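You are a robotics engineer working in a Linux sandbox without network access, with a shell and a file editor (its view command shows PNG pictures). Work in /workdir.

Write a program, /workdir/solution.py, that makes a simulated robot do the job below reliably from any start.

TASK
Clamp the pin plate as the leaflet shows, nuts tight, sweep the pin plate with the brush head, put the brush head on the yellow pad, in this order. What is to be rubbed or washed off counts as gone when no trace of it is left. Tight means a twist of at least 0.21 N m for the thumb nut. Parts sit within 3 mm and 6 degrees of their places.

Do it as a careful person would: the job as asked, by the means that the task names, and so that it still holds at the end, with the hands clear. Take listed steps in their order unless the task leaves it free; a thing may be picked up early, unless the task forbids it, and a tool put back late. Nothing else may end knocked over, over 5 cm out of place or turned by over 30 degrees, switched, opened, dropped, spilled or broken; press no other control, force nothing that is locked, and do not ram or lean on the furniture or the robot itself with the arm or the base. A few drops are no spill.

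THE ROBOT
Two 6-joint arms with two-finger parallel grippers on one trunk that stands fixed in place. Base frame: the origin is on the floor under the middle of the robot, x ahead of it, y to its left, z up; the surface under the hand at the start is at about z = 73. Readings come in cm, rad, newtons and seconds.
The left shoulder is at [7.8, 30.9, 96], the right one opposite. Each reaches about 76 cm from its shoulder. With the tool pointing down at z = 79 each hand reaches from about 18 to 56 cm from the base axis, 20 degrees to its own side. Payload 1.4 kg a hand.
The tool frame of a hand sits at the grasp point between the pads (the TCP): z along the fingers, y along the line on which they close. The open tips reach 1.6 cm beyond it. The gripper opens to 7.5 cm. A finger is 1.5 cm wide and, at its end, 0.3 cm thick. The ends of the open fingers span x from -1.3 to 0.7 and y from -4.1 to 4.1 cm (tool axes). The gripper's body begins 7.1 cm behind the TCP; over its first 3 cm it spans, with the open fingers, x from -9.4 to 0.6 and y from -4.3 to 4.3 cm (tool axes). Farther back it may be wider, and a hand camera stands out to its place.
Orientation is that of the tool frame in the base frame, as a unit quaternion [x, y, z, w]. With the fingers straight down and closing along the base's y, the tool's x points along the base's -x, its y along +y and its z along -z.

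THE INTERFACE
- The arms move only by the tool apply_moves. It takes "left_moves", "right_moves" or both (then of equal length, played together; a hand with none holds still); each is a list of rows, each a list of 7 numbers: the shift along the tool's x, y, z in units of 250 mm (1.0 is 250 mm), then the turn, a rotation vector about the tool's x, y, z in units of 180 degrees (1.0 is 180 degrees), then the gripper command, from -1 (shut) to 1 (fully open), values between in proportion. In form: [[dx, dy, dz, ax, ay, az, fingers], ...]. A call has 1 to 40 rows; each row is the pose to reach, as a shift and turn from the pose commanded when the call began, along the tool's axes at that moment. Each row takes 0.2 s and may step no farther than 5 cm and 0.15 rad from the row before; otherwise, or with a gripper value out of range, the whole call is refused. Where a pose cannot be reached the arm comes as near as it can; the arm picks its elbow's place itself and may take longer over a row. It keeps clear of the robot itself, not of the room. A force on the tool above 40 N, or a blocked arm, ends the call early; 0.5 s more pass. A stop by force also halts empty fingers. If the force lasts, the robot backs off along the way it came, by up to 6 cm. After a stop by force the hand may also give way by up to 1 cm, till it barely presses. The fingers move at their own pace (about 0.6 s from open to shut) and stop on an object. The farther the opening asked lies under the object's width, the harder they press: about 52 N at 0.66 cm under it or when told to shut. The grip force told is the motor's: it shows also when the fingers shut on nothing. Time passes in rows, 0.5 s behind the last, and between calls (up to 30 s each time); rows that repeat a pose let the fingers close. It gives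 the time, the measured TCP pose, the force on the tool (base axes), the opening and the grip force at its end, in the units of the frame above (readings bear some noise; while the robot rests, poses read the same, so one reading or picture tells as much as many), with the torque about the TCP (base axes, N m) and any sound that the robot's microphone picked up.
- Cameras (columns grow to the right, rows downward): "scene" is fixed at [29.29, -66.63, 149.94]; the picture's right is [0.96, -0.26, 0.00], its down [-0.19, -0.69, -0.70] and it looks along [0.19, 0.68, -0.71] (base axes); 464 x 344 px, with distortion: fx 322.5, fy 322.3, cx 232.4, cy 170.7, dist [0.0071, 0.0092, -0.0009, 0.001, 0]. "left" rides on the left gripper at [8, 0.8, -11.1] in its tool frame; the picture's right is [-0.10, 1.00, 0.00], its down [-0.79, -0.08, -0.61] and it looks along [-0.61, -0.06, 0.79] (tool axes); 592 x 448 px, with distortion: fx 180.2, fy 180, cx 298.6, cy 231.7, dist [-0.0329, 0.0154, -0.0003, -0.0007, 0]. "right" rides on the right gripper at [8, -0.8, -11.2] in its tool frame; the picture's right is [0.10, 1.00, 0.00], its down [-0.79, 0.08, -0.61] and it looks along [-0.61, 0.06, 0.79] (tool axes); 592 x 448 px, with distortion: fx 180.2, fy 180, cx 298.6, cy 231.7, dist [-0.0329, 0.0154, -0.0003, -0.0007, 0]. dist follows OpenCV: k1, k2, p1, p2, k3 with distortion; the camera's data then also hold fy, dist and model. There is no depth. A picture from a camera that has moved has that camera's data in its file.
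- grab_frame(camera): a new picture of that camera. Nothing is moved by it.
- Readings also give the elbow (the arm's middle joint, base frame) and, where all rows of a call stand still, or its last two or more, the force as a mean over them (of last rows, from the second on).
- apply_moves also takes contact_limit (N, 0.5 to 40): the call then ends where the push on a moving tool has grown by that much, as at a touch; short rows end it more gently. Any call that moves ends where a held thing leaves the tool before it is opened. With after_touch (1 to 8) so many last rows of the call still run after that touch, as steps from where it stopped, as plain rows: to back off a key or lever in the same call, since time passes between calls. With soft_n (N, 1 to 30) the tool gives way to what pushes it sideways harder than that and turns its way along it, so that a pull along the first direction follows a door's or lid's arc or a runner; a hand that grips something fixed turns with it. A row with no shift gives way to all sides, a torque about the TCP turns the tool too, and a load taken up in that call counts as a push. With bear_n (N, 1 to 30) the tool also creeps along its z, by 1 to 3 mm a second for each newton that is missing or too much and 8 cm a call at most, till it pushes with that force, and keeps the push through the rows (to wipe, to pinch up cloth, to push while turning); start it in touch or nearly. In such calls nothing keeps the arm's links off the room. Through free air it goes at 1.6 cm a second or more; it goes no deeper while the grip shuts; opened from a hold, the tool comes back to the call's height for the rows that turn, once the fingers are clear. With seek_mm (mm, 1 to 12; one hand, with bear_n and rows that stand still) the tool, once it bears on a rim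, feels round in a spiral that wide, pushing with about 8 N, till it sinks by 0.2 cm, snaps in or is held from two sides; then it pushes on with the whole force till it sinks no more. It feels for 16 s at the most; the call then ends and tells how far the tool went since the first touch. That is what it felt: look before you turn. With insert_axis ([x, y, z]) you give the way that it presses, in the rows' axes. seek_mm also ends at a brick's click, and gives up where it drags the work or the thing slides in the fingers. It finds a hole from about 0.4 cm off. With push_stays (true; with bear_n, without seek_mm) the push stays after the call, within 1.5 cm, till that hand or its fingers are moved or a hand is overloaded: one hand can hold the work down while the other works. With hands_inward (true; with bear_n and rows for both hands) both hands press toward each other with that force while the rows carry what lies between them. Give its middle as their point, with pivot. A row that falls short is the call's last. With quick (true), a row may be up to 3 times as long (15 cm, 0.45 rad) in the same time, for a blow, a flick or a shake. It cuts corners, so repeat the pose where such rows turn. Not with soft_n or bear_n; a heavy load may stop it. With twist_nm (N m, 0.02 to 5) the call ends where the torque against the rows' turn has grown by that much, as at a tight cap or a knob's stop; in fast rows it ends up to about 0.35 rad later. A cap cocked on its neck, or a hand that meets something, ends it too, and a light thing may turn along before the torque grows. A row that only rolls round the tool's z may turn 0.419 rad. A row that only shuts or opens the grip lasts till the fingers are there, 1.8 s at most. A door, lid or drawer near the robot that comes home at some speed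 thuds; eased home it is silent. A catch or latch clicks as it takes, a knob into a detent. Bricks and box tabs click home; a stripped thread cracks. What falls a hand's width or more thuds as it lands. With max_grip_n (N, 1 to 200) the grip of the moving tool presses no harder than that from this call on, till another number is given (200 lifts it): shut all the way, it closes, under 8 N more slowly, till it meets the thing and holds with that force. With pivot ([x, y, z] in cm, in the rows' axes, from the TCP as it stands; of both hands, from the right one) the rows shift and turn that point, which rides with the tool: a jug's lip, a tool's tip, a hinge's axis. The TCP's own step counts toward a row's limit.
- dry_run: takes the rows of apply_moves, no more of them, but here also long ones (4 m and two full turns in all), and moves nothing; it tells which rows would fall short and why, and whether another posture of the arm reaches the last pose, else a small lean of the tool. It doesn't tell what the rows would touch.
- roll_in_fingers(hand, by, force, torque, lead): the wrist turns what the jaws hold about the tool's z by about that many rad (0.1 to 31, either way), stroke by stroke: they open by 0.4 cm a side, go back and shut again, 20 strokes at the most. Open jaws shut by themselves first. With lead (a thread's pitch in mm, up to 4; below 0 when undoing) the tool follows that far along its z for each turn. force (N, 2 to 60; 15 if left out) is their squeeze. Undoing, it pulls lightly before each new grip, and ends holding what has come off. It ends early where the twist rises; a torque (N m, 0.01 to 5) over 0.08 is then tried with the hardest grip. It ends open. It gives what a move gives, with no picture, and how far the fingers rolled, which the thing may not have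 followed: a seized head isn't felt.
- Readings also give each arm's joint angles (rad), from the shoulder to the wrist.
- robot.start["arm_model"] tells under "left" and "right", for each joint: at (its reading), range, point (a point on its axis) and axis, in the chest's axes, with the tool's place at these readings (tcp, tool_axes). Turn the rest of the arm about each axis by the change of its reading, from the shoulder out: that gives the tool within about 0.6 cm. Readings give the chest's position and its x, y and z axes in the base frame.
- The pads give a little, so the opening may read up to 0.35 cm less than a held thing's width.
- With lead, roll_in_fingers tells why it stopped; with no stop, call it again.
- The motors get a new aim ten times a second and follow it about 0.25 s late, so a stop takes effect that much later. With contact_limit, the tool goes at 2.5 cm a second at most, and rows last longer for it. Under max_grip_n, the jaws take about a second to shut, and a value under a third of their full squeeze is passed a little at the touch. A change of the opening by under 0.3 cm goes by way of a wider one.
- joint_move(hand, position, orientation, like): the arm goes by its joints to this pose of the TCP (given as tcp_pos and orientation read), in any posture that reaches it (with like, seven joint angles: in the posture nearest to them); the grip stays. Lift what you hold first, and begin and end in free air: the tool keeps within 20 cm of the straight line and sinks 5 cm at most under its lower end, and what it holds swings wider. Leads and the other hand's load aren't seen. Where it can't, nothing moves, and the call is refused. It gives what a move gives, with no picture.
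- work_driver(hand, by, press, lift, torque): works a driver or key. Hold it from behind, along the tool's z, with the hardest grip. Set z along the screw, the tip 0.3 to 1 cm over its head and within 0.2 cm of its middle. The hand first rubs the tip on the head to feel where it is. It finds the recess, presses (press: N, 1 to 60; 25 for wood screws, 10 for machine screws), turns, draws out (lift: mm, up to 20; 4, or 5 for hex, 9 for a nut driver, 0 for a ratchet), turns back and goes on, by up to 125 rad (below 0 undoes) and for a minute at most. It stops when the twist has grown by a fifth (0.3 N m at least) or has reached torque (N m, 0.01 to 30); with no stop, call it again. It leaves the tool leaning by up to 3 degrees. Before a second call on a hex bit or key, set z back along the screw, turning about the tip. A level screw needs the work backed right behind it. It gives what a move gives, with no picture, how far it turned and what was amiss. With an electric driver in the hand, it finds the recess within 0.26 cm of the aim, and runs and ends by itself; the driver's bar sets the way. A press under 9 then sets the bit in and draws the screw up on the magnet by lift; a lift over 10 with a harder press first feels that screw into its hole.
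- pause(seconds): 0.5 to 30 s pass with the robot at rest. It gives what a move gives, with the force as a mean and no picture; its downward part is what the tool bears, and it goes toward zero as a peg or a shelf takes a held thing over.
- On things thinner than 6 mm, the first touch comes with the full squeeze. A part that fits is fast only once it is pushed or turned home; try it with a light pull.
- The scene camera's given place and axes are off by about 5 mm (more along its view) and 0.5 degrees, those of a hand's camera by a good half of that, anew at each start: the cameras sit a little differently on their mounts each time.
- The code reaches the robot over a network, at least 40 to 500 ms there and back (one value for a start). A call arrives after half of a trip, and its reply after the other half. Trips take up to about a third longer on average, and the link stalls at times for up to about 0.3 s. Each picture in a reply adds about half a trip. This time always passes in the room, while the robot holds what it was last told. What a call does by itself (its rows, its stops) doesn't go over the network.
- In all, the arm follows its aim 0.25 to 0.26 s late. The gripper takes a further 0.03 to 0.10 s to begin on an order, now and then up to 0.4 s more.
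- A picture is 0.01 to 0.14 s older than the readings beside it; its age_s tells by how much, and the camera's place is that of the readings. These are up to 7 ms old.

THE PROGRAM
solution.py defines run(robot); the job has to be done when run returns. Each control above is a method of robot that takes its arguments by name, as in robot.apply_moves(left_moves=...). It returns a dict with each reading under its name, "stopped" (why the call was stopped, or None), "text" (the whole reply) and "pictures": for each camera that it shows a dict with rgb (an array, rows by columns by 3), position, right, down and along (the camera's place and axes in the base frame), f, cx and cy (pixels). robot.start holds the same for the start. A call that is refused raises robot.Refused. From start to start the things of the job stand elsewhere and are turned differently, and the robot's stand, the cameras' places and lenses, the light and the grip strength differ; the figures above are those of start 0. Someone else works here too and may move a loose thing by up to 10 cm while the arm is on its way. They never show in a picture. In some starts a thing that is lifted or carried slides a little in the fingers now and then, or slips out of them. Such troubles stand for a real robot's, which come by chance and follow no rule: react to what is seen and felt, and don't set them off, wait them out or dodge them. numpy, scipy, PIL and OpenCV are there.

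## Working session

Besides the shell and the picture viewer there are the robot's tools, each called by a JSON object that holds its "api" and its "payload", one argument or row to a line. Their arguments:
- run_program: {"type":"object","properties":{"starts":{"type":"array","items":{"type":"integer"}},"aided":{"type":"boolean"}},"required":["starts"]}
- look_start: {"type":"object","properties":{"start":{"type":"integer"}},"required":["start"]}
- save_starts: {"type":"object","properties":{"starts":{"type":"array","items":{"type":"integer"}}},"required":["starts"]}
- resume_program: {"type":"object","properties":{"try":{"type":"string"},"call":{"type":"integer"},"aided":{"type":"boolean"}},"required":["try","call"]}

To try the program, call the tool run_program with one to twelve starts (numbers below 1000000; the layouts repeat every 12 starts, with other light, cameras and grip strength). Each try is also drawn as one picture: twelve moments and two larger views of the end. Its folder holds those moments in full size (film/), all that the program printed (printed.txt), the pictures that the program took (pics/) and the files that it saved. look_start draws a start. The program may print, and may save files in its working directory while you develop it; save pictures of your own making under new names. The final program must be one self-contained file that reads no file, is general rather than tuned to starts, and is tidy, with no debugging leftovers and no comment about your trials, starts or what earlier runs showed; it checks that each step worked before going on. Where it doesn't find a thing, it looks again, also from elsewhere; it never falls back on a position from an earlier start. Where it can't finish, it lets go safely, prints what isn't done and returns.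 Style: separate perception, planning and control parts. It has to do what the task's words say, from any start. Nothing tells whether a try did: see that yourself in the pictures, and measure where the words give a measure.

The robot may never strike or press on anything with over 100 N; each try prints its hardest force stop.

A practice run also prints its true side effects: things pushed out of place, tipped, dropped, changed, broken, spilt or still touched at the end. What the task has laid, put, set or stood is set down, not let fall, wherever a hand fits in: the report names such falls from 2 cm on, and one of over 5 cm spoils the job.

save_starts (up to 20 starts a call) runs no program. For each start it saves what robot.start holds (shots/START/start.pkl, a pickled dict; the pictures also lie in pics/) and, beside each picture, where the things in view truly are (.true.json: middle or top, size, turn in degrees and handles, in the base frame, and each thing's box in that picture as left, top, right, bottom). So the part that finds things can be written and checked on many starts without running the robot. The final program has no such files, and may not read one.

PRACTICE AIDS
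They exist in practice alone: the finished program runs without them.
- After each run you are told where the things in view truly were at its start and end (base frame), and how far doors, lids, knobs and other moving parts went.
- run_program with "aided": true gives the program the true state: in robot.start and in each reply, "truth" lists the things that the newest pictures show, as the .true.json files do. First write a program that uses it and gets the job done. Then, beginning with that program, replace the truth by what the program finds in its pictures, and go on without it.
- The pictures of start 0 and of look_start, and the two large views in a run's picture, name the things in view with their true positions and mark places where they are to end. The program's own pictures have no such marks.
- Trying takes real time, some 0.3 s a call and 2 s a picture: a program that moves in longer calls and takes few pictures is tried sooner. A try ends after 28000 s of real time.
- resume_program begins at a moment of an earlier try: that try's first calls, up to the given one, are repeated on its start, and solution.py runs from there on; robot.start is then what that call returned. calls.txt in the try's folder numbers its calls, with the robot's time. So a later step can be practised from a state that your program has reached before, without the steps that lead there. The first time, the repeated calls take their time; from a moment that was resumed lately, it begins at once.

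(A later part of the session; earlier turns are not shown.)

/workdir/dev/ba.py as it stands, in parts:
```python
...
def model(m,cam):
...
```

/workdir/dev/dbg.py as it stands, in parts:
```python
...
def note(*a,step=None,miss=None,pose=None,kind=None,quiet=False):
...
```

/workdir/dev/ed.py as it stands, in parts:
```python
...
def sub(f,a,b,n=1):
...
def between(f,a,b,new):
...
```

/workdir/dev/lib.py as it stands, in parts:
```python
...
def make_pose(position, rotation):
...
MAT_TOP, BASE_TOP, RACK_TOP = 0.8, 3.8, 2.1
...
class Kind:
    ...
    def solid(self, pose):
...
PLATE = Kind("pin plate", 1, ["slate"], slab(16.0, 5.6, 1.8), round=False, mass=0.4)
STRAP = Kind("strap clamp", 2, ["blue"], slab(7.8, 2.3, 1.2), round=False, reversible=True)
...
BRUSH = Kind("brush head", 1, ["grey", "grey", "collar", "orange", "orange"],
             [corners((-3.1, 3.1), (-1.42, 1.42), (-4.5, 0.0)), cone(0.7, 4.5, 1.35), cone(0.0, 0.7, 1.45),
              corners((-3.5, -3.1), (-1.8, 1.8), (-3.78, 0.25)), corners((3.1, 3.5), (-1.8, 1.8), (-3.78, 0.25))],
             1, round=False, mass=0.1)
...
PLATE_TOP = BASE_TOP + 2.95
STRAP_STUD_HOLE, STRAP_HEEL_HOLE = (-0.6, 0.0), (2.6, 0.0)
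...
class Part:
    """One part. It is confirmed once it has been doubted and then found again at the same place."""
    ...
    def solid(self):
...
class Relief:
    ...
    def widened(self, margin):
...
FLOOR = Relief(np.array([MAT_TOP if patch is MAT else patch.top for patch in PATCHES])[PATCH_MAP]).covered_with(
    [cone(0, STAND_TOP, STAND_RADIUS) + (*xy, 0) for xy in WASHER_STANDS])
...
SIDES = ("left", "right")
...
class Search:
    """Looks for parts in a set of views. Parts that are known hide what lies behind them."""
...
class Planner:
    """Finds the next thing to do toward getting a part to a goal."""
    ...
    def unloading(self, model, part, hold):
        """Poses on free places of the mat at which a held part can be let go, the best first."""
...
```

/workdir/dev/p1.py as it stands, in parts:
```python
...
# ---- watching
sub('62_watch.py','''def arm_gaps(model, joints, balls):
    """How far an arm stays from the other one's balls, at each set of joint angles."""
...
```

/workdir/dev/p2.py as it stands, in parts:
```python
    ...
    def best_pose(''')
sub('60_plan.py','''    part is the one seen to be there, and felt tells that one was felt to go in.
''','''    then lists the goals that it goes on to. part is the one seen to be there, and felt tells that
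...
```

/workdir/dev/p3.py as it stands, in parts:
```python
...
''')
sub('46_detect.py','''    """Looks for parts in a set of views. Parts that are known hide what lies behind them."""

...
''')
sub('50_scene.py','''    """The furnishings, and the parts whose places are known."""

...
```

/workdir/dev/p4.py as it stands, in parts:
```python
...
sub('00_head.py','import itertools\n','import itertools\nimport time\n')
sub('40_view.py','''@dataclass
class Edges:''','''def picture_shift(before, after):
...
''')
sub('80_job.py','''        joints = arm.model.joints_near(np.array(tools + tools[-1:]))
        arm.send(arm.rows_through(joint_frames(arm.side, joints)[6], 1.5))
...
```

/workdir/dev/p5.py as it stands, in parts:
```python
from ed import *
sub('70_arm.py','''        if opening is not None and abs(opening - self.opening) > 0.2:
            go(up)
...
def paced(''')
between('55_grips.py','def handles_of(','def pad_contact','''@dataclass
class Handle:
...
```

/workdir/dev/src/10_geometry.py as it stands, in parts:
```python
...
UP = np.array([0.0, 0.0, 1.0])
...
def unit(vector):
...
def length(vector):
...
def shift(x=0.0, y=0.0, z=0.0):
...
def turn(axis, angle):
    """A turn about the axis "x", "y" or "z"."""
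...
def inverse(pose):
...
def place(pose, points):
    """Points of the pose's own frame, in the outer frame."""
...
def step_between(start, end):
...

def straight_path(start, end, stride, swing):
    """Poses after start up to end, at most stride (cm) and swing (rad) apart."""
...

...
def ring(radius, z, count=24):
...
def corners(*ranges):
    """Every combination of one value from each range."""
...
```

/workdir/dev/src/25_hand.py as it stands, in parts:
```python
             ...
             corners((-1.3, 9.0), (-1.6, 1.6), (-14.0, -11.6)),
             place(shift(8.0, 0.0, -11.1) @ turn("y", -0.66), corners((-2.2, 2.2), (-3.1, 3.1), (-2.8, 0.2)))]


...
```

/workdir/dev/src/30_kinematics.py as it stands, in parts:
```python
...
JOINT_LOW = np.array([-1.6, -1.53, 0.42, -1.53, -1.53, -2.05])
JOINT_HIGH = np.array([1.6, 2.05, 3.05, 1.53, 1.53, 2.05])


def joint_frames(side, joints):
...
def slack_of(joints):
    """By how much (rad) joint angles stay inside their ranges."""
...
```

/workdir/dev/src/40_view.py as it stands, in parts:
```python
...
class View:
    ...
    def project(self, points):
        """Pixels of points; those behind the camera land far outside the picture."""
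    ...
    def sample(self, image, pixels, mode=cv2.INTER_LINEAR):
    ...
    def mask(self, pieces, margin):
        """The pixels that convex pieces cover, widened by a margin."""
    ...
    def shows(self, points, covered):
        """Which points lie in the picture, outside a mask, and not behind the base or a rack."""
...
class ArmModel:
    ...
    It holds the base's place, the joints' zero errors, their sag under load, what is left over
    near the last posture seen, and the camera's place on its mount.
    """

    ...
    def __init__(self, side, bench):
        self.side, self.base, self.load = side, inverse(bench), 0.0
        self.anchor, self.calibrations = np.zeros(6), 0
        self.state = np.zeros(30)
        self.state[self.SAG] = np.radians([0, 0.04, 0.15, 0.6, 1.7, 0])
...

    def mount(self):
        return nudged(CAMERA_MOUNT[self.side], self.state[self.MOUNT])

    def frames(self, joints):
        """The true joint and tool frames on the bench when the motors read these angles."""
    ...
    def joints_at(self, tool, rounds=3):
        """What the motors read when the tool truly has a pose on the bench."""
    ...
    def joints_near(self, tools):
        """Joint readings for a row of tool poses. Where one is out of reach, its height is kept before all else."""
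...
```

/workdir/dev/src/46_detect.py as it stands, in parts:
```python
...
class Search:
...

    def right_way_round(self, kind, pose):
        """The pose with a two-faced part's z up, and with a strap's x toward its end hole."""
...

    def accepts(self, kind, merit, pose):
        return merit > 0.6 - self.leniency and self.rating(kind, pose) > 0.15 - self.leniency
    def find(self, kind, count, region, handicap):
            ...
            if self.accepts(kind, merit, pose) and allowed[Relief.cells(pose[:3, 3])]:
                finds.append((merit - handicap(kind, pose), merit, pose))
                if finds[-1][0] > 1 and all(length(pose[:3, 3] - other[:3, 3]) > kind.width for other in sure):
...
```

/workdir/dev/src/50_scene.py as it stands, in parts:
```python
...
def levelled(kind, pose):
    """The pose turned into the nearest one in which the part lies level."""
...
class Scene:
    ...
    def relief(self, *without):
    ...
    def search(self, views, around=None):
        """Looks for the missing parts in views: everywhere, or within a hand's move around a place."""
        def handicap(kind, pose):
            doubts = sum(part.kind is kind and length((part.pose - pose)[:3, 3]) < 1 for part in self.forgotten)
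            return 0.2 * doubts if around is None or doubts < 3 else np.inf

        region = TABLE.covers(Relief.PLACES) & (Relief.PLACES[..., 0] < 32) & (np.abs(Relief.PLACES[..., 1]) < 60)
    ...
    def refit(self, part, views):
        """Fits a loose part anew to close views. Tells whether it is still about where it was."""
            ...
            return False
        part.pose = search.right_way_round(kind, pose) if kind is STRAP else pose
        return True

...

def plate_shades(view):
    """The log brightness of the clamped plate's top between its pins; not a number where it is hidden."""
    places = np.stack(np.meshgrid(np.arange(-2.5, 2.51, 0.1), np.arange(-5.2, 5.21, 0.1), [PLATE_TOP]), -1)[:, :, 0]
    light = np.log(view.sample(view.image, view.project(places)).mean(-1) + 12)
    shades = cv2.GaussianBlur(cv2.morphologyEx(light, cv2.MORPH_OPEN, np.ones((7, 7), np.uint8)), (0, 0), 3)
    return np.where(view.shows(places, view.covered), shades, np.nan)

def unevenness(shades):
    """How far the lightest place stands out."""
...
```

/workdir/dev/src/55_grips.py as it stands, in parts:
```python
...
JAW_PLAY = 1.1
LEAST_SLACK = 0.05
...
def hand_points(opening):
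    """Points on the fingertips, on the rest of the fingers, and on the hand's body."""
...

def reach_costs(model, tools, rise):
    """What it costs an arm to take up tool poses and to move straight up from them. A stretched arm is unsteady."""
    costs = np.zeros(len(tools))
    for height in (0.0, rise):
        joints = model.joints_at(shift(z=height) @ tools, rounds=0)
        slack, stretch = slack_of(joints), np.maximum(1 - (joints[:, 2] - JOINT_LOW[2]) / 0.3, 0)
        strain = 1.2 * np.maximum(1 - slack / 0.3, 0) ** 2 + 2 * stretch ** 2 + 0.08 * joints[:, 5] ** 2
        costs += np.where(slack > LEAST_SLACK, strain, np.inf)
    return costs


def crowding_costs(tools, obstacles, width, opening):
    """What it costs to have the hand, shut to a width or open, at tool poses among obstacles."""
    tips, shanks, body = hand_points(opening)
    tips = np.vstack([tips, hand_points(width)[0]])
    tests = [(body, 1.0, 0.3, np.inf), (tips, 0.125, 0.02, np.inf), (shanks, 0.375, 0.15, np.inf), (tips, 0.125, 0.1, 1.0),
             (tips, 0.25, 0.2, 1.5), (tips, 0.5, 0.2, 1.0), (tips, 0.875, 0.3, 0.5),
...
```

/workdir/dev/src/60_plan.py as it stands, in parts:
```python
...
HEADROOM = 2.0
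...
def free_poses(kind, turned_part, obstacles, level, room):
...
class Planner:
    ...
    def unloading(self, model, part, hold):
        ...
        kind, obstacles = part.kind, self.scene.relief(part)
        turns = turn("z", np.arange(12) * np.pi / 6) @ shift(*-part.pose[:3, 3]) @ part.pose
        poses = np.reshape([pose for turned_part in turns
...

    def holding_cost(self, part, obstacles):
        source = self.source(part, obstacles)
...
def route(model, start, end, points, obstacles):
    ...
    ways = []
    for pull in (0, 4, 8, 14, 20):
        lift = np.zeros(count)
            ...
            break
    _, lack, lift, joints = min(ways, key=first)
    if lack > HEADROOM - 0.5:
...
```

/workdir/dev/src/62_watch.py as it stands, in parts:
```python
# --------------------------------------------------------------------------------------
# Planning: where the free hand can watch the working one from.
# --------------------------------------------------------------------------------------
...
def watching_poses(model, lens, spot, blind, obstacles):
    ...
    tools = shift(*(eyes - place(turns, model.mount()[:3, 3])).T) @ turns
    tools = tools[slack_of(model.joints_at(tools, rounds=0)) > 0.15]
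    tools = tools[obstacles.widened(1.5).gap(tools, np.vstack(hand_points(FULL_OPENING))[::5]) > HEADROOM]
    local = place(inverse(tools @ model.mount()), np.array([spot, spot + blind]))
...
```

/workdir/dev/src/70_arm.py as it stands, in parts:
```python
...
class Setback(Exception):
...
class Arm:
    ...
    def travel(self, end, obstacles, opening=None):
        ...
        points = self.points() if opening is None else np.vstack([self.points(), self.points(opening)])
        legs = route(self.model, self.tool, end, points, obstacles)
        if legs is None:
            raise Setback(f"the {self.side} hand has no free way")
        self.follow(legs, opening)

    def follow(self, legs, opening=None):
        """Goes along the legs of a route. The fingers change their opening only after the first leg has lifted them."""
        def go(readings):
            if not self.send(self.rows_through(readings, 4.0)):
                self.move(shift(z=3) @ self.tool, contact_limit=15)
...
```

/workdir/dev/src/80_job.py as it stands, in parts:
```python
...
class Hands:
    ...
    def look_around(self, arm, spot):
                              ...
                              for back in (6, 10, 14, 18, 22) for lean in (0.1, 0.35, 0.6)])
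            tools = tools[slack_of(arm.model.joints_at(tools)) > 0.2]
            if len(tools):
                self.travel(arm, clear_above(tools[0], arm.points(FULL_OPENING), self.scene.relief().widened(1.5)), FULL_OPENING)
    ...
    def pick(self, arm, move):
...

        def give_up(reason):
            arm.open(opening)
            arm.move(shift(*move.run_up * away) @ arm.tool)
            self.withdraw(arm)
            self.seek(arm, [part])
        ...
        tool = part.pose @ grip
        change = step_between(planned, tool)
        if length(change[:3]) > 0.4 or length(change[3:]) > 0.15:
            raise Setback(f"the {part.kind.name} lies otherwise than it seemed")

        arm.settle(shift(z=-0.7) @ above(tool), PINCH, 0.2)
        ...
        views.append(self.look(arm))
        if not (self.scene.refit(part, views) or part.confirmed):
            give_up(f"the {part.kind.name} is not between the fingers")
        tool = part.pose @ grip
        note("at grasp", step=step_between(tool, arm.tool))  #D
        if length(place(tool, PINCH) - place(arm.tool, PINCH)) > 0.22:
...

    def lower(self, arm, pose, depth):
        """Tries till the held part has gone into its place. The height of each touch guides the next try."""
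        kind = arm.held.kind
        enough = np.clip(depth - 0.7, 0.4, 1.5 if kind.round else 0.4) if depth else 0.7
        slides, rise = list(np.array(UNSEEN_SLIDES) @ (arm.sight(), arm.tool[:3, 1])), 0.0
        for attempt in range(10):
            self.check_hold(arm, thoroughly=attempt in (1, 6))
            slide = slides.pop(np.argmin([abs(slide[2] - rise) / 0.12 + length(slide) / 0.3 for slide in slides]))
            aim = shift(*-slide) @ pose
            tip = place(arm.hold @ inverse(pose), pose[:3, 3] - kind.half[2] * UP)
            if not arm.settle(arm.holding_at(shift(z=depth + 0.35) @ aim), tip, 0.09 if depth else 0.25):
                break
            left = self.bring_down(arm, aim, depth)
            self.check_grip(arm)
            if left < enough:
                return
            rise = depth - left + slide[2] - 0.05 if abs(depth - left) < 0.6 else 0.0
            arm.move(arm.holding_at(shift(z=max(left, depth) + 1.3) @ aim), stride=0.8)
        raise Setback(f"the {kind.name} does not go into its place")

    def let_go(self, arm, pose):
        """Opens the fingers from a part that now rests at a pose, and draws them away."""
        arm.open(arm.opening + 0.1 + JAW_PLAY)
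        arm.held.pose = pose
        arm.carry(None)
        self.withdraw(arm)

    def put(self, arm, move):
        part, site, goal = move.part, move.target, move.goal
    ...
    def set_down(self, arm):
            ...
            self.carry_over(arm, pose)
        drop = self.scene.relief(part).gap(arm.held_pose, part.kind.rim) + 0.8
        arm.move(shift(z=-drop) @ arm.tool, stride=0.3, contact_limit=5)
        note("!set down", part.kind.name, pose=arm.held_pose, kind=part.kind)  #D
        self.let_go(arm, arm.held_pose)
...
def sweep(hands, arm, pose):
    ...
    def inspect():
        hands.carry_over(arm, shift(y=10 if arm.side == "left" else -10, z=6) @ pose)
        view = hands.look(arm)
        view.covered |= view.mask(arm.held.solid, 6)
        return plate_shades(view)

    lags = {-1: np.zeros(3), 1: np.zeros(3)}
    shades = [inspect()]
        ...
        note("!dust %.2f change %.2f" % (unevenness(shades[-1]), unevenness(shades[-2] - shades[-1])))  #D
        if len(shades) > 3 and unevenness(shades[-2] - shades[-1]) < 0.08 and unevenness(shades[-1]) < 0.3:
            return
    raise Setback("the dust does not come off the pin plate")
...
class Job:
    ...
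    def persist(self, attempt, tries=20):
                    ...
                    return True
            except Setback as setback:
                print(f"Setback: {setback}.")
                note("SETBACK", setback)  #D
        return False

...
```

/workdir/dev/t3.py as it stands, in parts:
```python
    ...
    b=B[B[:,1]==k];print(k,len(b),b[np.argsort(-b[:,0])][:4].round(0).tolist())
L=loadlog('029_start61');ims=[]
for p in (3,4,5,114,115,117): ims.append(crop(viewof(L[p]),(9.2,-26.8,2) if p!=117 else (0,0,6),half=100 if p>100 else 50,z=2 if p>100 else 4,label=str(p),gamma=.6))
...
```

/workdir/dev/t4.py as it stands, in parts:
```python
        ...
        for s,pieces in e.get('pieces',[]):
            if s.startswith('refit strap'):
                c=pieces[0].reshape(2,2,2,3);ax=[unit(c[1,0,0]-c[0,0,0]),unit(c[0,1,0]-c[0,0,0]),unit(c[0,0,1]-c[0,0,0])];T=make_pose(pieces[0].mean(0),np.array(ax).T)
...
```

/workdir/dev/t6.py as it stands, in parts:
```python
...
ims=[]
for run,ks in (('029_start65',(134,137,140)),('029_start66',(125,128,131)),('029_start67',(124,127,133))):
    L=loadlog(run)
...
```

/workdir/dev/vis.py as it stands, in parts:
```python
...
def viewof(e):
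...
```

View /workdir/pics/a.png

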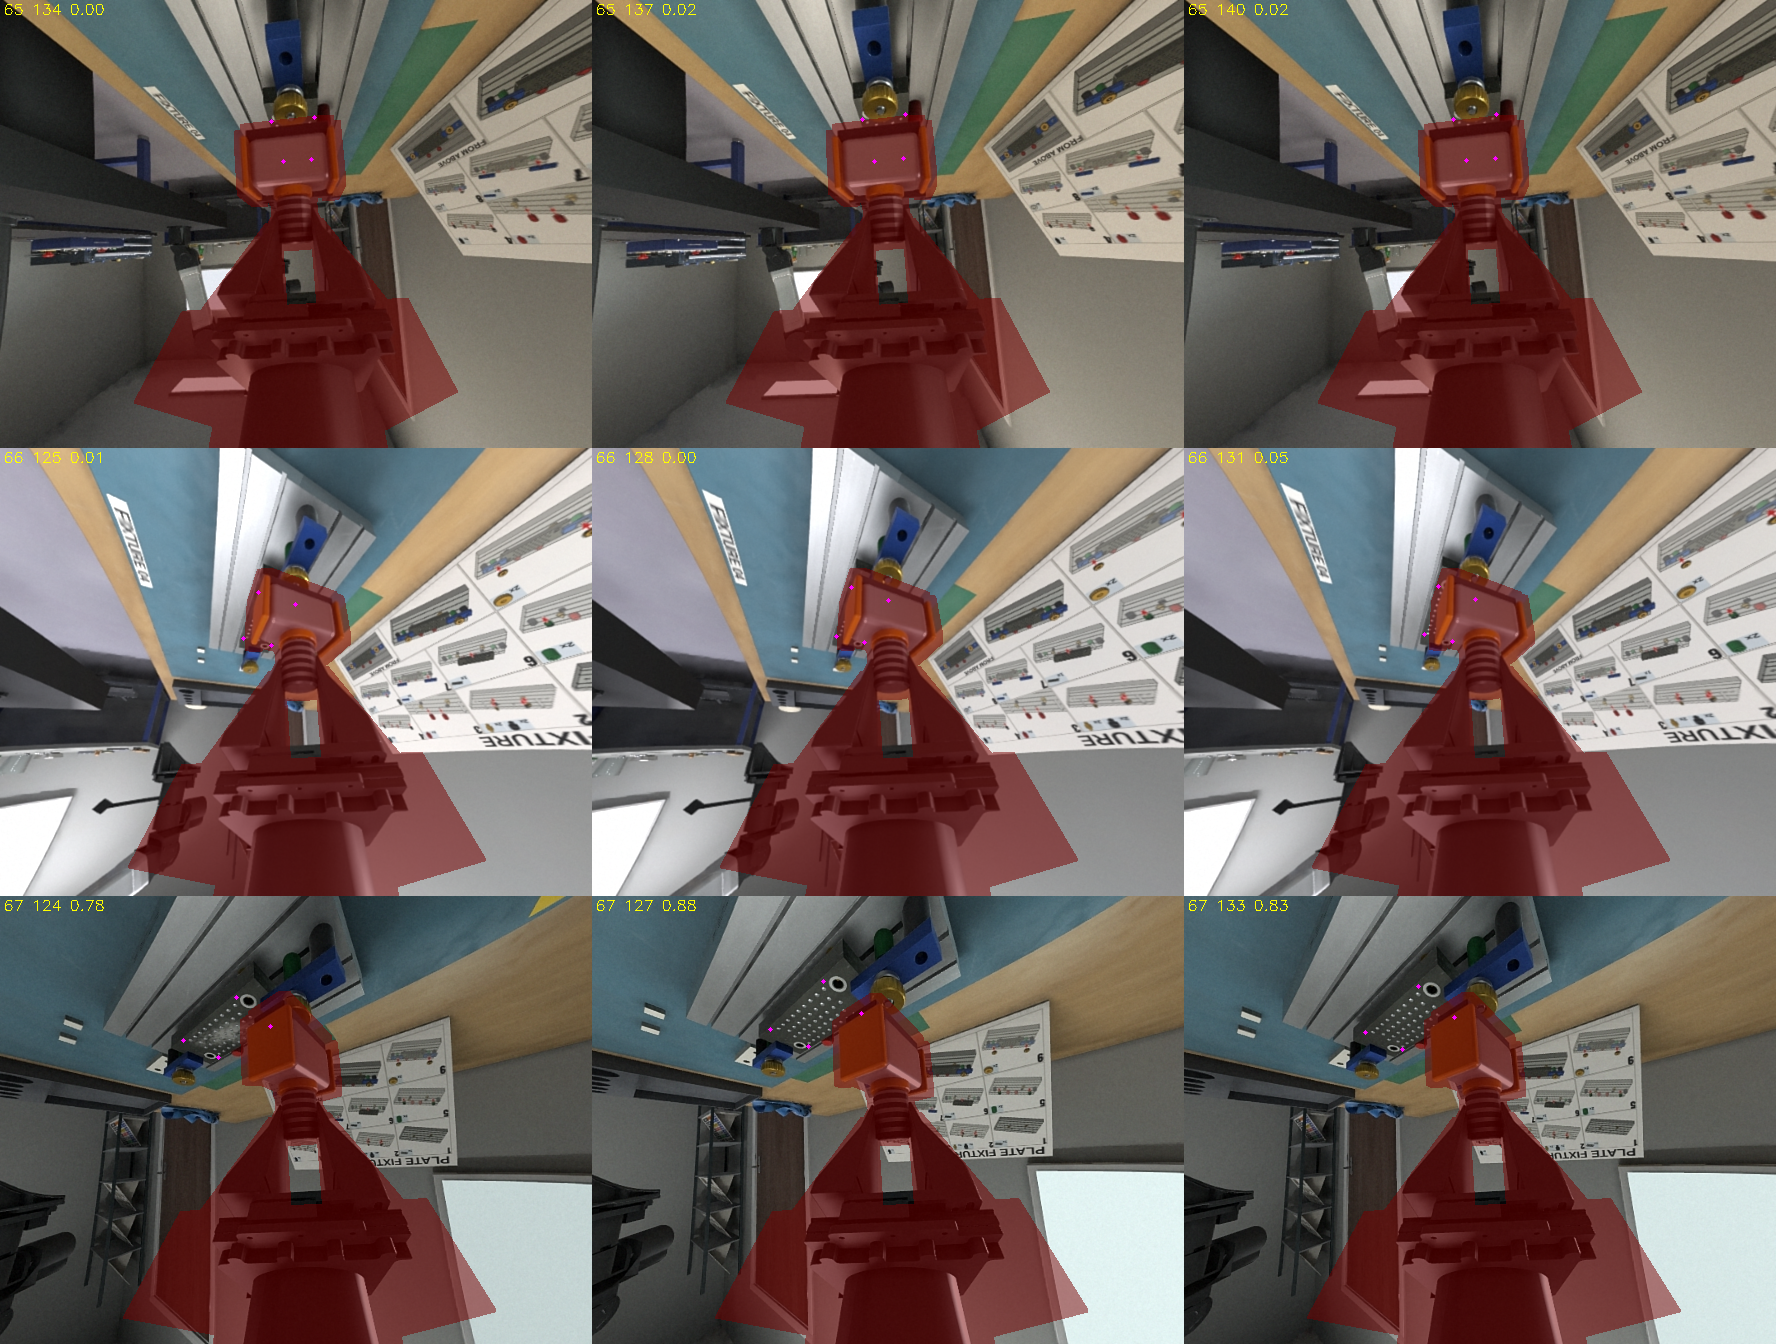

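```bash
cd /workdir/dev; cat > p6.py <<'E'
from ed import *
# hand model
sub('25_hand.py','''corners((-2.2, 2.2), (-3.1, 3.1), (-2.8, 0.2)))]
''','''corners((-2.2, 2.2), (-3.1, 3.1), (-2.8, 0.2))),
             corners((-9.8, -5.5), (-5.0, 5.0), (-7.1, -5.1))]
HAND_CORNERS = np.array([(8.0, 0.0, -11.1), (-4.4, 0.0, -16.6), *corners((-9.4, 0), (-4, 4), [-8])])
''')
sub('30_kinematics.py','''JOINT_HIGH = np.array([1.6, 2.05, 3.05, 1.53, 1.53, 2.05])
''','''JOINT_HIGH = np.array([1.6, 2.05, 3.05, 1.53, 1.53, 2.05])
TRUNK_FRONT = 20.5
''')
sub('40_view.py','''    near the last posture seen, and the camera's place on its mount.
''','''    near the last posture seen, and the camera's place on its mount. shunned lists the tool poses
    at which something has gone wrong, each with the distance over which that counts.
''')
sub('40_view.py','''        self.anchor, self.calibrations = np.zeros(6), 0
''','''        self.anchor, self.calibrations, self.shunned = np.zeros(6), 0, []
''')
sub('40_view.py','''    def mount(self):
''','''    def trunk_gap(self, tools):
        """How far the hand stays ahead of the room that the trunk needs."""
        return place(inverse(self.base) @ tools, HAND_CORNERS)[..., 0].min(-1) - TRUNK_FRONT

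    def mount(self):
''')
between('55_grips.py','def reach_costs','def crowding_costs','''def reach_costs(model, tools, rise):
    """What it costs an arm to take up tool poses and to move straight up from them. A stretched arm is unsteady."""
    gap = model.trunk_gap(tools)
    costs = np.where(gap > 0, np.maximum(1 - gap / 2.5, 0), np.inf)
    for pose, extent in model.shunned:
        apart = (length(tools[:, :3, 3] - pose[:3, 3]) / extent) ** 2 + (3 - (tools * pose)[:, :3, :3].sum((1, 2))) / 0.35 ** 2
        costs += 6 * np.exp(-apart)
    for height in (0.0, rise):
        joints = model.joints_at(shift(z=height) @ tools, rounds=0)
        slack, stretch = slack_of(joints), np.maximum(1 - (joints[:, 2] - JOINT_LOW[2]) / 0.3, 0)
        strain = 1.2 * np.maximum(1 - slack / 0.3, 0) ** 2 + 2 * stretch ** 2 + 0.08 * joints[:, 5] ** 2
        costs += np.where(slack > LEAST_SLACK, strain, np.inf)
    return costs


''')
between('60_plan.py','    for pull in (0, 4, 8, 14, 20):','    _, lack, lift, joints = min','''    for pull in (0, 4, -4, 8, -8, 14, 20):
        lift = np.zeros(count)
        for _ in range(5):
            joints = model.joints_near(shift(*(pull * inward + lift[:, None] * UP).T) @ direct)
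            tools = model.frames(joints)[6]
            lack = HEADROOM - obstacles.widened(1.5).gap(tools, points)
            if lack.max() < 0.3:
                break
            lift = np.clip((lift + np.maximum(lack, 0) - 0.3 * apart).max(1), 0, 20)
        faults = max(lack.max() - 0.3, 0) + max(-model.trunk_gap(tools).min(), 0)
        ways.append((lift.max() + 0.6 * abs(pull) + 10 * faults, lack.max(), lift, joints))
        if min(ways, key=first)[0] < 0.6 * abs(pull) + 6:
            break
''')
sub('62_watch.py','''    tools = tools[slack_of(model.joints_at(tools, rounds=0)) > 0.15]
''','''    tools = tools[(slack_of(model.joints_at(tools, rounds=0)) > 0.15) & (model.trunk_gap(tools) > 1)]
''')
sub('80_job.py','''            tools = tools[slack_of(arm.model.joints_at(tools)) > 0.2]
''','''            tools = tools[(slack_of(arm.model.joints_at(tools)) > 0.2) & (reach_costs(arm.model, tools, 0.0) < 4)]
''')
sub('70_arm.py','''        legs = route(self.model, self.tool, end, points, obstacles)
        if legs is None:
            raise Setback(f"the {self.side} hand has no free way")
        self.follow(legs, opening)
''','''        legs = route(self.model, self.tool, end, points, obstacles)
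        try:
            if legs is None:
                raise Setback(f"the {self.side} hand has no free way")
            self.follow(legs, opening)
        except Setback:
            self.model.shunned.append((end, 8.0))
            raise
''')
# strap direction
between('46_detect.py','    def right_way_round','    def accepts','''    def strap_lead(self, pose):
        """By how much the places of a strap's holes look darker than they would with the strap end for end."""
        lead = 0.0
        for (view, hidden), face in itertools.product(zip(self.views, self.hidden), (-1, 1)):
            holes = np.array([ring(0.15, face * STRAP.half[2], 6) + (*hole, 0) for hole in (STRAP_STUD_HOLE, STRAP_HEEL_HOLE)])
            points = place(pose, np.array([holes, holes * (-1, 1, 1)]))
            light = np.log(view.sample(view.image, view.project(points)).sum(-1).mean(-1) + 20)
            toward = view.eye - pose[:3, 3]
            weight = max(face * unit(toward) @ pose[:3, 2] - 0.2, 0) * min(1, (28 / length(toward)) ** 2)
            lead += weight * (view.shows(points, hidden).all((0, 2)) * (light[1] - light[0])).sum()
        return lead

    def right_way_round(self, kind, pose, trust=0.0):
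        """The pose with a two-faced part's z up, and with a strap's x toward its end hole."""
        if (kind.reversible or kind is PLATE) and pose[2, 2] < 0:
            pose = pose @ turn("x", np.pi)
        if kind is STRAP: note("   lead %.2f" % self.strap_lead(pose))  #D
        return pose @ turn("z", np.pi) if kind is STRAP and self.strap_lead(pose) < -trust else pose

''')
sub('50_scene.py','''        part.pose = search.right_way_round(kind, pose) if kind is STRAP else pose
''','''        part.pose = search.right_way_round(kind, pose, trust=0.1) if kind is STRAP else pose
''')
# handicap
sub('46_detect.py','merit - handicap(kind, pose), merit','merit - handicap(kind, pose, merit), merit')
sub('50_scene.py','def handicap(kind, pose):','def handicap(kind, pose, merit):')
sub('50_scene.py','''            return 0.2 * doubts if around is None or doubts < 3 else np.inf
''','''            return 0.2 * min(doubts, 2) if around is None or doubts < 3 or merit > 1 else np.inf
''')
# pick
sub('80_job.py','''        def give_up(reason):
            arm.open(opening)
''','''        def give_up(reason):
            arm.model.shunned.append((planned, 1.0))
            arm.open(opening)
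''')
sub('80_job.py','''        change = step_between(planned, tool)
        if length(change[:3]) > 0.4 or length(change[3:]) > 0.15:
            raise Setback(f"the {part.kind.name} lies otherwise than it seemed")
''','''        if not near(planned, tool, *((1.0, 0.3) if part.confirmed else (0.4, 0.15))):
            part.confirmed = True
            raise Setback(f"the {part.kind.name} lies otherwise than it seemed")
''')
sub('80_job.py','''        if not (self.scene.refit(part, views) or part.confirmed):
            give_up(f"the {part.kind.name} is not between the fingers")
        tool = part.pose @ grip
''','''        if not ((self.scene.refit(part, views) or part.confirmed) and near(tool, part.pose @ grip, 0.6, 0.2)):
            give_up(f"the {part.kind.name} is not between the fingers")
        tool = part.pose @ grip
''')
sub('10_geometry.py','''def straight_path(''','''def near(pose, other, distance, angle):
    step = step_between(pose, other)
    return length(step[:3]) < distance and length(step[3:]) < angle


def straight_path(''')
# lower
between('80_job.py','    def lower(self','    def let_go','''    def lower(self, arm, pose, depth):
        """Tries till the held part has gone into its place. The height of each touch guides the next try."""
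        kind, unsettled = arm.held.kind, 0
        enough = np.clip(depth - 0.7, 0.4, 1.5 if kind.round else 0.4) if depth else 0.7
        slides, rise = list(np.array(UNSEEN_SLIDES) @ (arm.sight(), arm.tool[:3, 1])), 0.0
        for attempt in range(10):
            self.check_hold(arm, thoroughly=attempt in (1, 6))
            hand = np.vstack(hand_points(round(arm.opening, 1)))
            if not kind.round and self.scene.relief(arm.held).gap(arm.holding_at(pose), hand) < -0.3:
                raise Setback(f"the {kind.name} has slid too far in the fingers")
            slide = slides.pop(np.argmin([abs(slide[2] - rise) / 0.12 + length(slide) / 0.3 for slide in slides]))
            aim = shift(*-slide) @ pose
            tip = place(arm.hold @ inverse(pose), pose[:3, 3] - kind.half[2] * UP)
            if not arm.settle(arm.holding_at(shift(z=depth + 0.35) @ aim), tip, 0.09 if depth else 0.25):
                unsettled += 1
                if unsettled > 1:
                    break
                continue
            left = self.bring_down(arm, aim, depth)
            self.check_grip(arm)
            if left < enough:
                return
            rise = depth - left + slide[2] - 0.05 if abs(depth - left) < 0.6 else 0.0
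            arm.move(arm.holding_at(shift(z=max(left, depth) + 1.3) @ aim), stride=0.8)
        arm.model.shunned.append((arm.holding_at(pose), 1.5))
        raise Setback(f"the {kind.name} does not go into its place")

''')
sub('80_job.py','''        drop = self.scene.relief(part).gap(arm.held_pose, part.kind.rim) + 0.8
        arm.move(shift(z=-drop) @ arm.tool, stride=0.3, contact_limit=5)
''','''        self.check_hold(arm)
        for push in (5, 10, 15):
            drop = self.scene.relief(part).gap(arm.held_pose, part.kind.rim)
            if drop > 0.3:
                arm.move(shift(z=-drop - 0.6) @ arm.tool, stride=0.3, contact_limit=push)
''')
between('60_plan.py','        turns = turn("z", np.arange(12) * np.pi / 6) @ shift(*-part.pose','    def holding_cost','''        rests = [shift(*-part.pose[:3, 3]) @ pose for pose in (levelled(kind, part.pose), part.pose)]
        turns = (turn("z", np.arange(12) * np.pi / 6)[:, None] @ np.array(rests)).reshape(-1, 4, 4)
        poses = np.reshape([pose for turned_part in turns
                            for pose in free_poses(kind, turned_part, obstacles, MAT_TOP, 2.5 if kind.round else 0.7)], (-1, 4, 4))
        tools = poses @ inverse(hold)
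        costs = (reach_costs(model, tools, 3.0) + crowding_costs(shift(z=0.4) @ tools, obstacles, kind.width, kind.width + JAW_PLAY)
                 + 0.03 * length(poses[:, :3, 3] - part.pose[:3, 3]) + 3 * poses[:, 2, 3])
        return poses[np.argsort(costs)[:np.isfinite(costs).sum()]]

''')
# inspection
sub('50_scene.py','''def plate_shades(view):
    """The log brightness of the clamped plate's top between its pins; not a number where it is hidden."""
    places = np.stack(np.meshgrid(np.arange(-2.5, 2.51, 0.1), np.arange(-5.2, 5.21, 0.1), [PLATE_TOP]), -1)[:, :, 0]
    light = np.log(view.sample(view.image, view.project(places)).mean(-1) + 12)
''','''PLATE_FACE = np.stack(np.meshgrid(np.arange(-2.5, 2.51, 0.1), np.arange(-5.2, 5.21, 0.1), [PLATE_TOP]), -1)[:, :, 0]


def plate_shades(view):
    """The log brightness of the clamped plate's top between its pins; not a number where it is hidden."""
    light = np.log(view.sample(view.image, view.project(PLATE_FACE)).mean(-1) + 12)
''')
sub('50_scene.py','view.shows(places, view.covered), shades','view.shows(PLATE_FACE, view.covered), shades')
sub('62_watch.py','''# Planning: where the free hand can watch the working one from.''','''# Planning: where a hand's camera can watch the work from.''')
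open('src/62_watch.py','a').write('''def inspecting_pose(model, lens, hold, pose):
    """Where to hold the brush head, near a pose, so that the same hand's camera has the plate in plain view."""
    view = copy.copy(lens)
    view.pose = model.mount()
    covered = lens.covered | view.mask(BRUSH.solid(hold), 14)
    x, y, z, swing = corners(np.arange(-12, 7, 3), np.arange(-15, 16, 3), (5, 8), (-0.4, 0, 0.4)).T
    poses = shift(x, y, z) @ turn("z", swing) @ pose
    merits = -0.05 * reach_costs(model, poses @ inverse(hold), 2.0) - 0.05 * np.abs(swing)
    for k in np.flatnonzero(np.isfinite(merits)):
        view.pose = poses[k] @ inverse(hold) @ model.mount()
        toward = view.eye - PLATE_TOP * UP
        merits[k] += view.shows(PLATE_FACE[::8, ::5], covered).mean() * min(unit(toward)[2], 0.9) - 0.01 * length(toward)
    return poses[merits.argmax()]


''')
sub('80_job.py','''        hands.carry_over(arm, shift(y=10 if arm.side == "left" else -10, z=6) @ pose)
        view = hands.look(arm)
        view.covered |= view.mask(arm.held.solid, 6)
        return plate_shades(view)

''','''        hands.carry_over(arm, aside)
        view = hands.look(arm)
        view.covered |= view.mask(arm.held.solid, 6)
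        seen = plate_shades(view)
        note("!inspect %.2f %.2f" % (np.isfinite(seen).mean(), unevenness(seen)))  #D
        if np.isfinite(seen).mean() < 0.6:
            raise Setback("the brush head hides the pin plate")
        return seen

    aside = inspecting_pose(arm.model, hands.lenses[arm], arm.hold, pose)
''')
sub('80_job.py','''        if len(shades) > 3 and unevenness(shades[-2] - shades[-1]) < 0.08 and unevenness(shades[-1]) < 0.3:
''','''        clean = unevenness(shades[-1]) < 0.3 or unevenness(shades[0] - shades[-1]) > 0.3
        if len(shades) > 3 and clean and unevenness(shades[-2] - shades[-1]) < 0.08:
''')
sub('80_job.py','''            except Setback as setback:
                print(f"Setback: {setback}.")
                note("SETBACK", setback)  #D
''','''            except (Setback, ValueError, IndexError, cv2.error) as setback:
                print(f"Setback: {setback}.")
                note("SETBACK", setback if isinstance(setback, Setback) else "CRASH " + traceback.format_exc())  #D
''')
E
python p6.py && tail -c 600 src/62_watch.py | cat -A | tail -5 | cut -c1-80; grep -n "\bnear\b" src/*.py | cut -c1-150; ./mk.sh e0.py; python -c "import lib"
```

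```text
        toward = view.eye - PLATE_TOP * UP$
        merits[k] += view.shows(PLATE_FACE[::8, ::5], covered).mean() * min(unit
    return poses[merits.argmax()]$
$
$
src/10_geometry.py:78:def near(pose, other, distance, angle):
src/40_view.py:192:    near the last posture seen, and the camera's place on its mount. shunned lists the tool poses
src/40_view.py:256:            near, frames = joints[beyond], self.frames(joints[beyond])
src/40_view.py:261:            free = np.where(push < 0, near > low, near < high)
src/40_view.py:264:            joints[beyond] = np.clip(near + step[..., 0], low, high)
src/42_outline.py:28:    """Edges near an outline, between the colours that the picture has on its two sides."""
src/42_outline.py:38:    """Edges near an outline at which the evidence for a part's tints ends."""
src/46_detect.py:66:        """Whether there is anything near a spot that a part could lean on."""
src/46_detect.py:71:        """Unlike poses near a spot that fill the most votes, each with whether the part lies level."""
src/50_scene.py:91:        """The loose parts near a place that a view shows to be no longer where they were."""
src/60_plan.py:103:            near, far = np.flatnonzero(np.isfinite(there)), np.flatnonzero(np.isfinite(onward))
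src/60_plan.py:104:            totals = there[near, None] + links([stops[j] for j in far], [stops[i] for i in near]).T + onward[far]
src/60_plan.py:106:            chain = [source, stops[near[i]], stops[far[j]], targets[ends[far[j]]]]
src/60_plan.py:251:        """A push near one end of a part that turns it to where the hand can take it."""
src/62_watch.py:58:    """Where to hold the brush head, near a pose, so that the same hand's camera has the plate in plain view."""
src/80_job.py:154:        if not near(planned, tool, *((1.0, 0.3) if part.confirmed else (0.4, 0.15))):
src/80_job.py:163:        if not ((self.scene.refit(part, views) or part.confirmed) and near(tool, part.pose @ grip, 0.6, 0.2)):
```

```bash
cd /workdir/dev; sed -i 's/^def near(pose/def close_to(pose/' src/10_geometry.py; sed -i 's/if not near(planned/if not close_to(planned/; s/and near(tool, part.pose/and close_to(tool, part.pose/' src/80_job.py; ./mk.sh e0.py
export OMP_NUM_THREADS=1
(python tplan.py 0 1 2 3 4 5 > a.txt 2>&1 &  python tplan.py 6 7 8 9 10 11 > b.txt 2>&1; wait); cat a.txt b.txt | cut -c1-170
```

```text
== L 0 strokes [[32, 0], [0, 32]]
SHOVE strap clamp right 6.8 [ 19.06 -24.47   0.6 ] [ 17.77 -23.49   0.6 ] lean 35 hd    4 pit  35 jaw   0 3.2s
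strap clamp   right  17.0 [ 17.8 -23.5   0.6] lean 25 hd   25 pit  25 jaw   0 w2.3 -> [-13.5  15.    1.4] lean 25 hd   60 pit  25 jaw   0 STOP 2.1s
   onward (np.float32(0.9), True)
== L 1 strokes [[32, 0], [0, 32]]
SHOVE strap clamp right 6.5 [ 19.37 -27.42   0.6 ] [ 18.09 -25.86   0.6 ] lean 35 hd    1 pit  35 jaw   0 4.3s
strap clamp   right  16.7 [ 18.1 -25.9   0.6] lean 25 hd    4 pit  25 jaw   0 w2.3 -> [-13.5  15.    1.4] lean 25 hd   60 pit  25 jaw   0 STOP 2.8s
brush head    left   22.5 [18.6 -0.5  3.5] lean 32 hd  -85 pit  11 jaw  29 w4.8 -> [-13.5  28.5   2.6] lean 15 hd   30 pit  15 jaw   0 STOP 3.1s
   onward (np.float32(7.0), True)
== L 2 strokes [[32, 0], [0, 32]]
heel post     right  16.6 [  4.1 -32.1   1.9] lean 16 hd  -81 pit  -5 jaw  15 w2.1 -> [-15.  -10.5   1.9] lean  5 hd   90 pit  -5 jaw   0 STOP 12.0s
buffer sleeve right  15.5 [  3.1 -36.    1.7] lean  0 hd   47 pit  -0 jaw  -0 w1.8 -> [-15.    6.    1.7] lean  0 hd   90 pit   0 jaw   0 STOP 16.6s
brush head    left   24.1 [20.2  7.6  1.6] lean 48 hd  -64 pit  48 jaw  -4 w4.8 -> [ 7.5 31.5  2.6] lean 50 hd   30 pit  50 jaw   0 STOP 3.0s
   onward (np.float32(7.0), True)
== L 3 strokes [[32, 0], [0, 32]]
rest button   left   27.2 [19.1 20.7  0.7] lean 30 hd    9 pit  30 jaw   0 w1.4 -> [-4.5  4.5  4.5] lean 30 hd  -30 pit  30 jaw   0 STOP 20.9s
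rest button   left   32.2 [-3.  45.4  1.2] lean 30 hd   95 pit -30 jaw   0 w1.4 -> [ -6.  -12.    4.5] lean 60 hd  -60 pit  60 jaw   0 STOP 11.2s
   onward (np.float32(3.5), True)
== L 4 strokes [[32, 0], [0, 32]]
   onward (np.float32(0.9), True)
== L 5 strokes [[32, 0], [0, 32]]
locating pin  left   23.1 [ 4.9 27.3  1.5] lean  0 hd    4 pit   0 jaw  -0 w1.4 -> [-6.  -3.   4.5] lean  0 hd -120 pit   0 jaw   0 STOP 10.2s
locating pin  right  11.1 [-6.  -3.   4.5] lean 60 hd   60 pit  60 jaw   0 w1.4 -> [ 1.5 -5.8  4.3] lean 30 hd  150 pit -30 jaw   0  0.2s
heel post     right  13.7 [  2.8 -31.2   1.9] lean  0 hd   87 pit   0 jaw   0 w2.1 -> [-15.    7.5   1.9] lean  0 hd   90 pit   0 jaw   0 STOP 7.0s
SHOVE strap clamp right 7.3 [ 16.64 -36.27   0.66] [ 18.43 -34.71   0.6 ] lean 35 hd   -7 pit  35 jaw   0 3.4s
   onward (np.float32(7.0), True)
== L 6 strokes [[32, 0], [0, 32]]
stop pin      left   20.5 [17.2 27.1  0.9] lean 25 hd   -1 pit  25 jaw  -0 w1.8 -> [-15.   33.    1.7] lean 25 hd   90 pit  25 jaw   0 STOP 6.2s
strap clamp   right  16.0 [  3.4 -41.7   1.4] lean  0 hd  -21 pit   0 jaw  -0 w2.3 -> [-13.5  -9.    1.4] lean  0 hd   -0 pit   0 jaw   0 STOP 2.2s
   onward (np.float32(3.5), True)
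== L 7 strokes [[32, 0], [0, 32]]
SHOVE strap clamp right 6.1 [ 14.05 -13.17   0.93] [ 15.69 -14.34   1.4 ] lean 35 hd   83 pit  30 jaw -17 4.3s
strap clamp   right  16.5 [ 15.7 -14.3   1.4] lean 25 hd   19 pit  25 jaw   0 w2.3 -> [-13.5  16.5   1.4] lean 25 hd   30 pit  25 jaw   0 STOP 3.0s
   onward (np.float32(3.0), True)
== L 8 strokes [[31, 1], [0, 32]]
   onward (np.float32(2.4), True)
== L 9 strokes [[32, 0], [0, 32]]
   onward (np.float32(0.9), True)
== L 10 strokes [[32, 0], [0, 32]]
   onward (np.float32(0.9), True)
== L 11 strokes [[32, 0], [0, 32]]
locating pin  left   23.7 [ 5.2 33.7  1.5] lean  0 hd   -5 pit   0 jaw  -0 w1.4 -> [-15.   33.    1.5] lean  0 hd   90 pit   0 jaw   0 STOP 11.4s
locating pin  left   11.7 [-15.   33.    1.5] lean 35 hd   90 pit -35 jaw   0 w1.4 -> [ 1.5 -5.8  4.3] lean 55 hd  -30 pit  55 jaw   0  0.2s
   onward (np.float32(3.2), True)
```

```bash
cd /workdir/dev; export OMP_NUM_THREADS=1; cat > t7.py <<'E'
from vis import *
import time
for run in ('029_start60','029_start64','029_start65','029_start66','029_start67','029_start68'):
    L=loadlog(run);sc,ms,_=loadstate(run)
    for m in ms: m.shunned=[]
    e=[e for e in L if e['held']=='brush head'][1];m=ms[SIDES.index(e['side'])]
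    lens=viewof([x for x in L if x['side']==e['side']][0])
    P=e['tool']@e['hold'];pose=shift(z=PLATE_TOP+BRUSH.half[2])@turn('z',np.round(np.arctan2(P[1,0],P[0,0])/np.pi)*np.pi)
    t=time.time();a=inspecting_pose(m,lens,e['hold'],pose);v=viewof(e);v.pose=m.mount();cov=v.covered|v.mask(BRUSH.solid(e['hold']),6);v.pose=a@inverse(e['hold'])@m.mount()
    print(run,desc(pose@inverse(e['hold'])),a[:3,3],desc(a@inverse(e['hold'])),'eye',v.eye,v.shows(PLATE_FACE,cov).mean(),reach_costs(m,(a@inverse(e['hold']))[None],2),round(time.time()-t,1))
    # unloading
    t=time.time();pl=Planner(sc,ms);p=Part(BRUSH,P@turn('y',.3));u=pl.unloading(m,p,e['hold']);print('  unload',len(u),u[0][:3,3],u[0][2,2],round(time.time()-t,1))
R=[]
for run in ('029_start60','029_start61','029_start64','029_start65','029_start66','029_start67','029_start68'):
    L=loadlog(run)
    for k,e in enumerate(L):
        for s,pieces in e.get('pieces',[]):
            if s.startswith('refit strap'):
                c=pieces[0].reshape(2,2,2,3);ax=[unit(c[1,0,0]-c[0,0,0]),unit(c[0,1,0]-c[0,0,0]),unit(c[0,0,1]-c[0,0,0])];T=make_pose(pieces[0].mean(0),np.array(ax).T)
                t=min(truths(e,'strap clamp'),key=lambda t:length(t[0]-T[:3,3]),default=None)
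                if t is None or length(t[0]-T[:3,3])>1: continue
                a=np.radians(t[1]['yaw']);right=T[:2,0]@(np.cos(a),np.sin(a))>0
                if not right: T=T@turn('z',np.pi)
                R.append(Search([viewof(e)],FLOOR).strap_lead(T))
print(np.sort(R))
E
python t7.py
```

```text
029_start60 lean 20 hd   -0 pit  20 jaw   0 [ 3.    9.   16.25] lean 20 hd   23 pit  20 jaw   0 eye [-8.48  5.16 27.55] 1.0 [0.11] 0.1
  unload 82 [-13.5   1.5   5.3] 0.9999999999999998 0.3
029_start64 lean 20 hd   -0 pit  20 jaw   0 [ 6.    9.   16.25] lean 20 hd   -0 pit  20 jaw   0 eye [-5.4   9.57 27.24] 1.0 [0.02] 0.1
  unload 86 [-13.5   1.5   5.3] 0.9999999999999998 0.3
029_start65 lean 50 hd  -90 pit  50 jaw  -0 [ 3.    3.   19.25] lean 50 hd  -67 pit  50 jaw  -0 eye [-1.74 16.84 23.54] 0.9712418300653595 [0.07] 0.1
  unload 56 [-13.5  -1.5   5.3] 0.9999999999999999 0.3
029_start66 lean 30 hd  -60 pit  30 jaw  -0 [-3.   -3.   19.25] lean 30 hd  -60 pit  30 jaw  -0 eye [-8.75  8.42 28.24] 0.9921568627450981 [0.01] 0.1
  unload 64 [-13.5   1.5   5.3] 1.0 0.3
029_start67 lean 45 hd  -30 pit  45 jaw   0 [ 3.    3.   16.25] lean 45 hd   -7 pit  45 jaw   0 eye [-10.69   5.37  21.75] 0.9643323996265173 [0.03] 0.1
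  unload 57 [-13.5   1.5   5.3] 1.0000000000000002 0.3
029_start68 lean 35 hd  -30 pit  35 jaw   0 [ 3.    3.   19.25] lean 35 hd  -30 pit  35 jaw   0 eye [-8.14 10.29 27.21] 1.0 [0.] 0.1
  unload 59 [-13.5   1.5   5.3] 0.9999999999999997 0.3
[-0.04 -0.02  0.01  0.03  0.03  0.05  0.17  0.17  0.25  0.31  0.31  0.39  0.41  0.41  0.44  0.5   0.58  0.59  0.61  0.64  0.66  0.72  0.73  0.79  0.8   0.87  0.91  0.96  0.98  0.99  0.99  1.05  1.05
  1.06  1.08  1.08  1.08  1.14  1.17  1.22  1.35  1.4   1.42  1.44  1.46  1.46  1.56  1.57  1.67]
```

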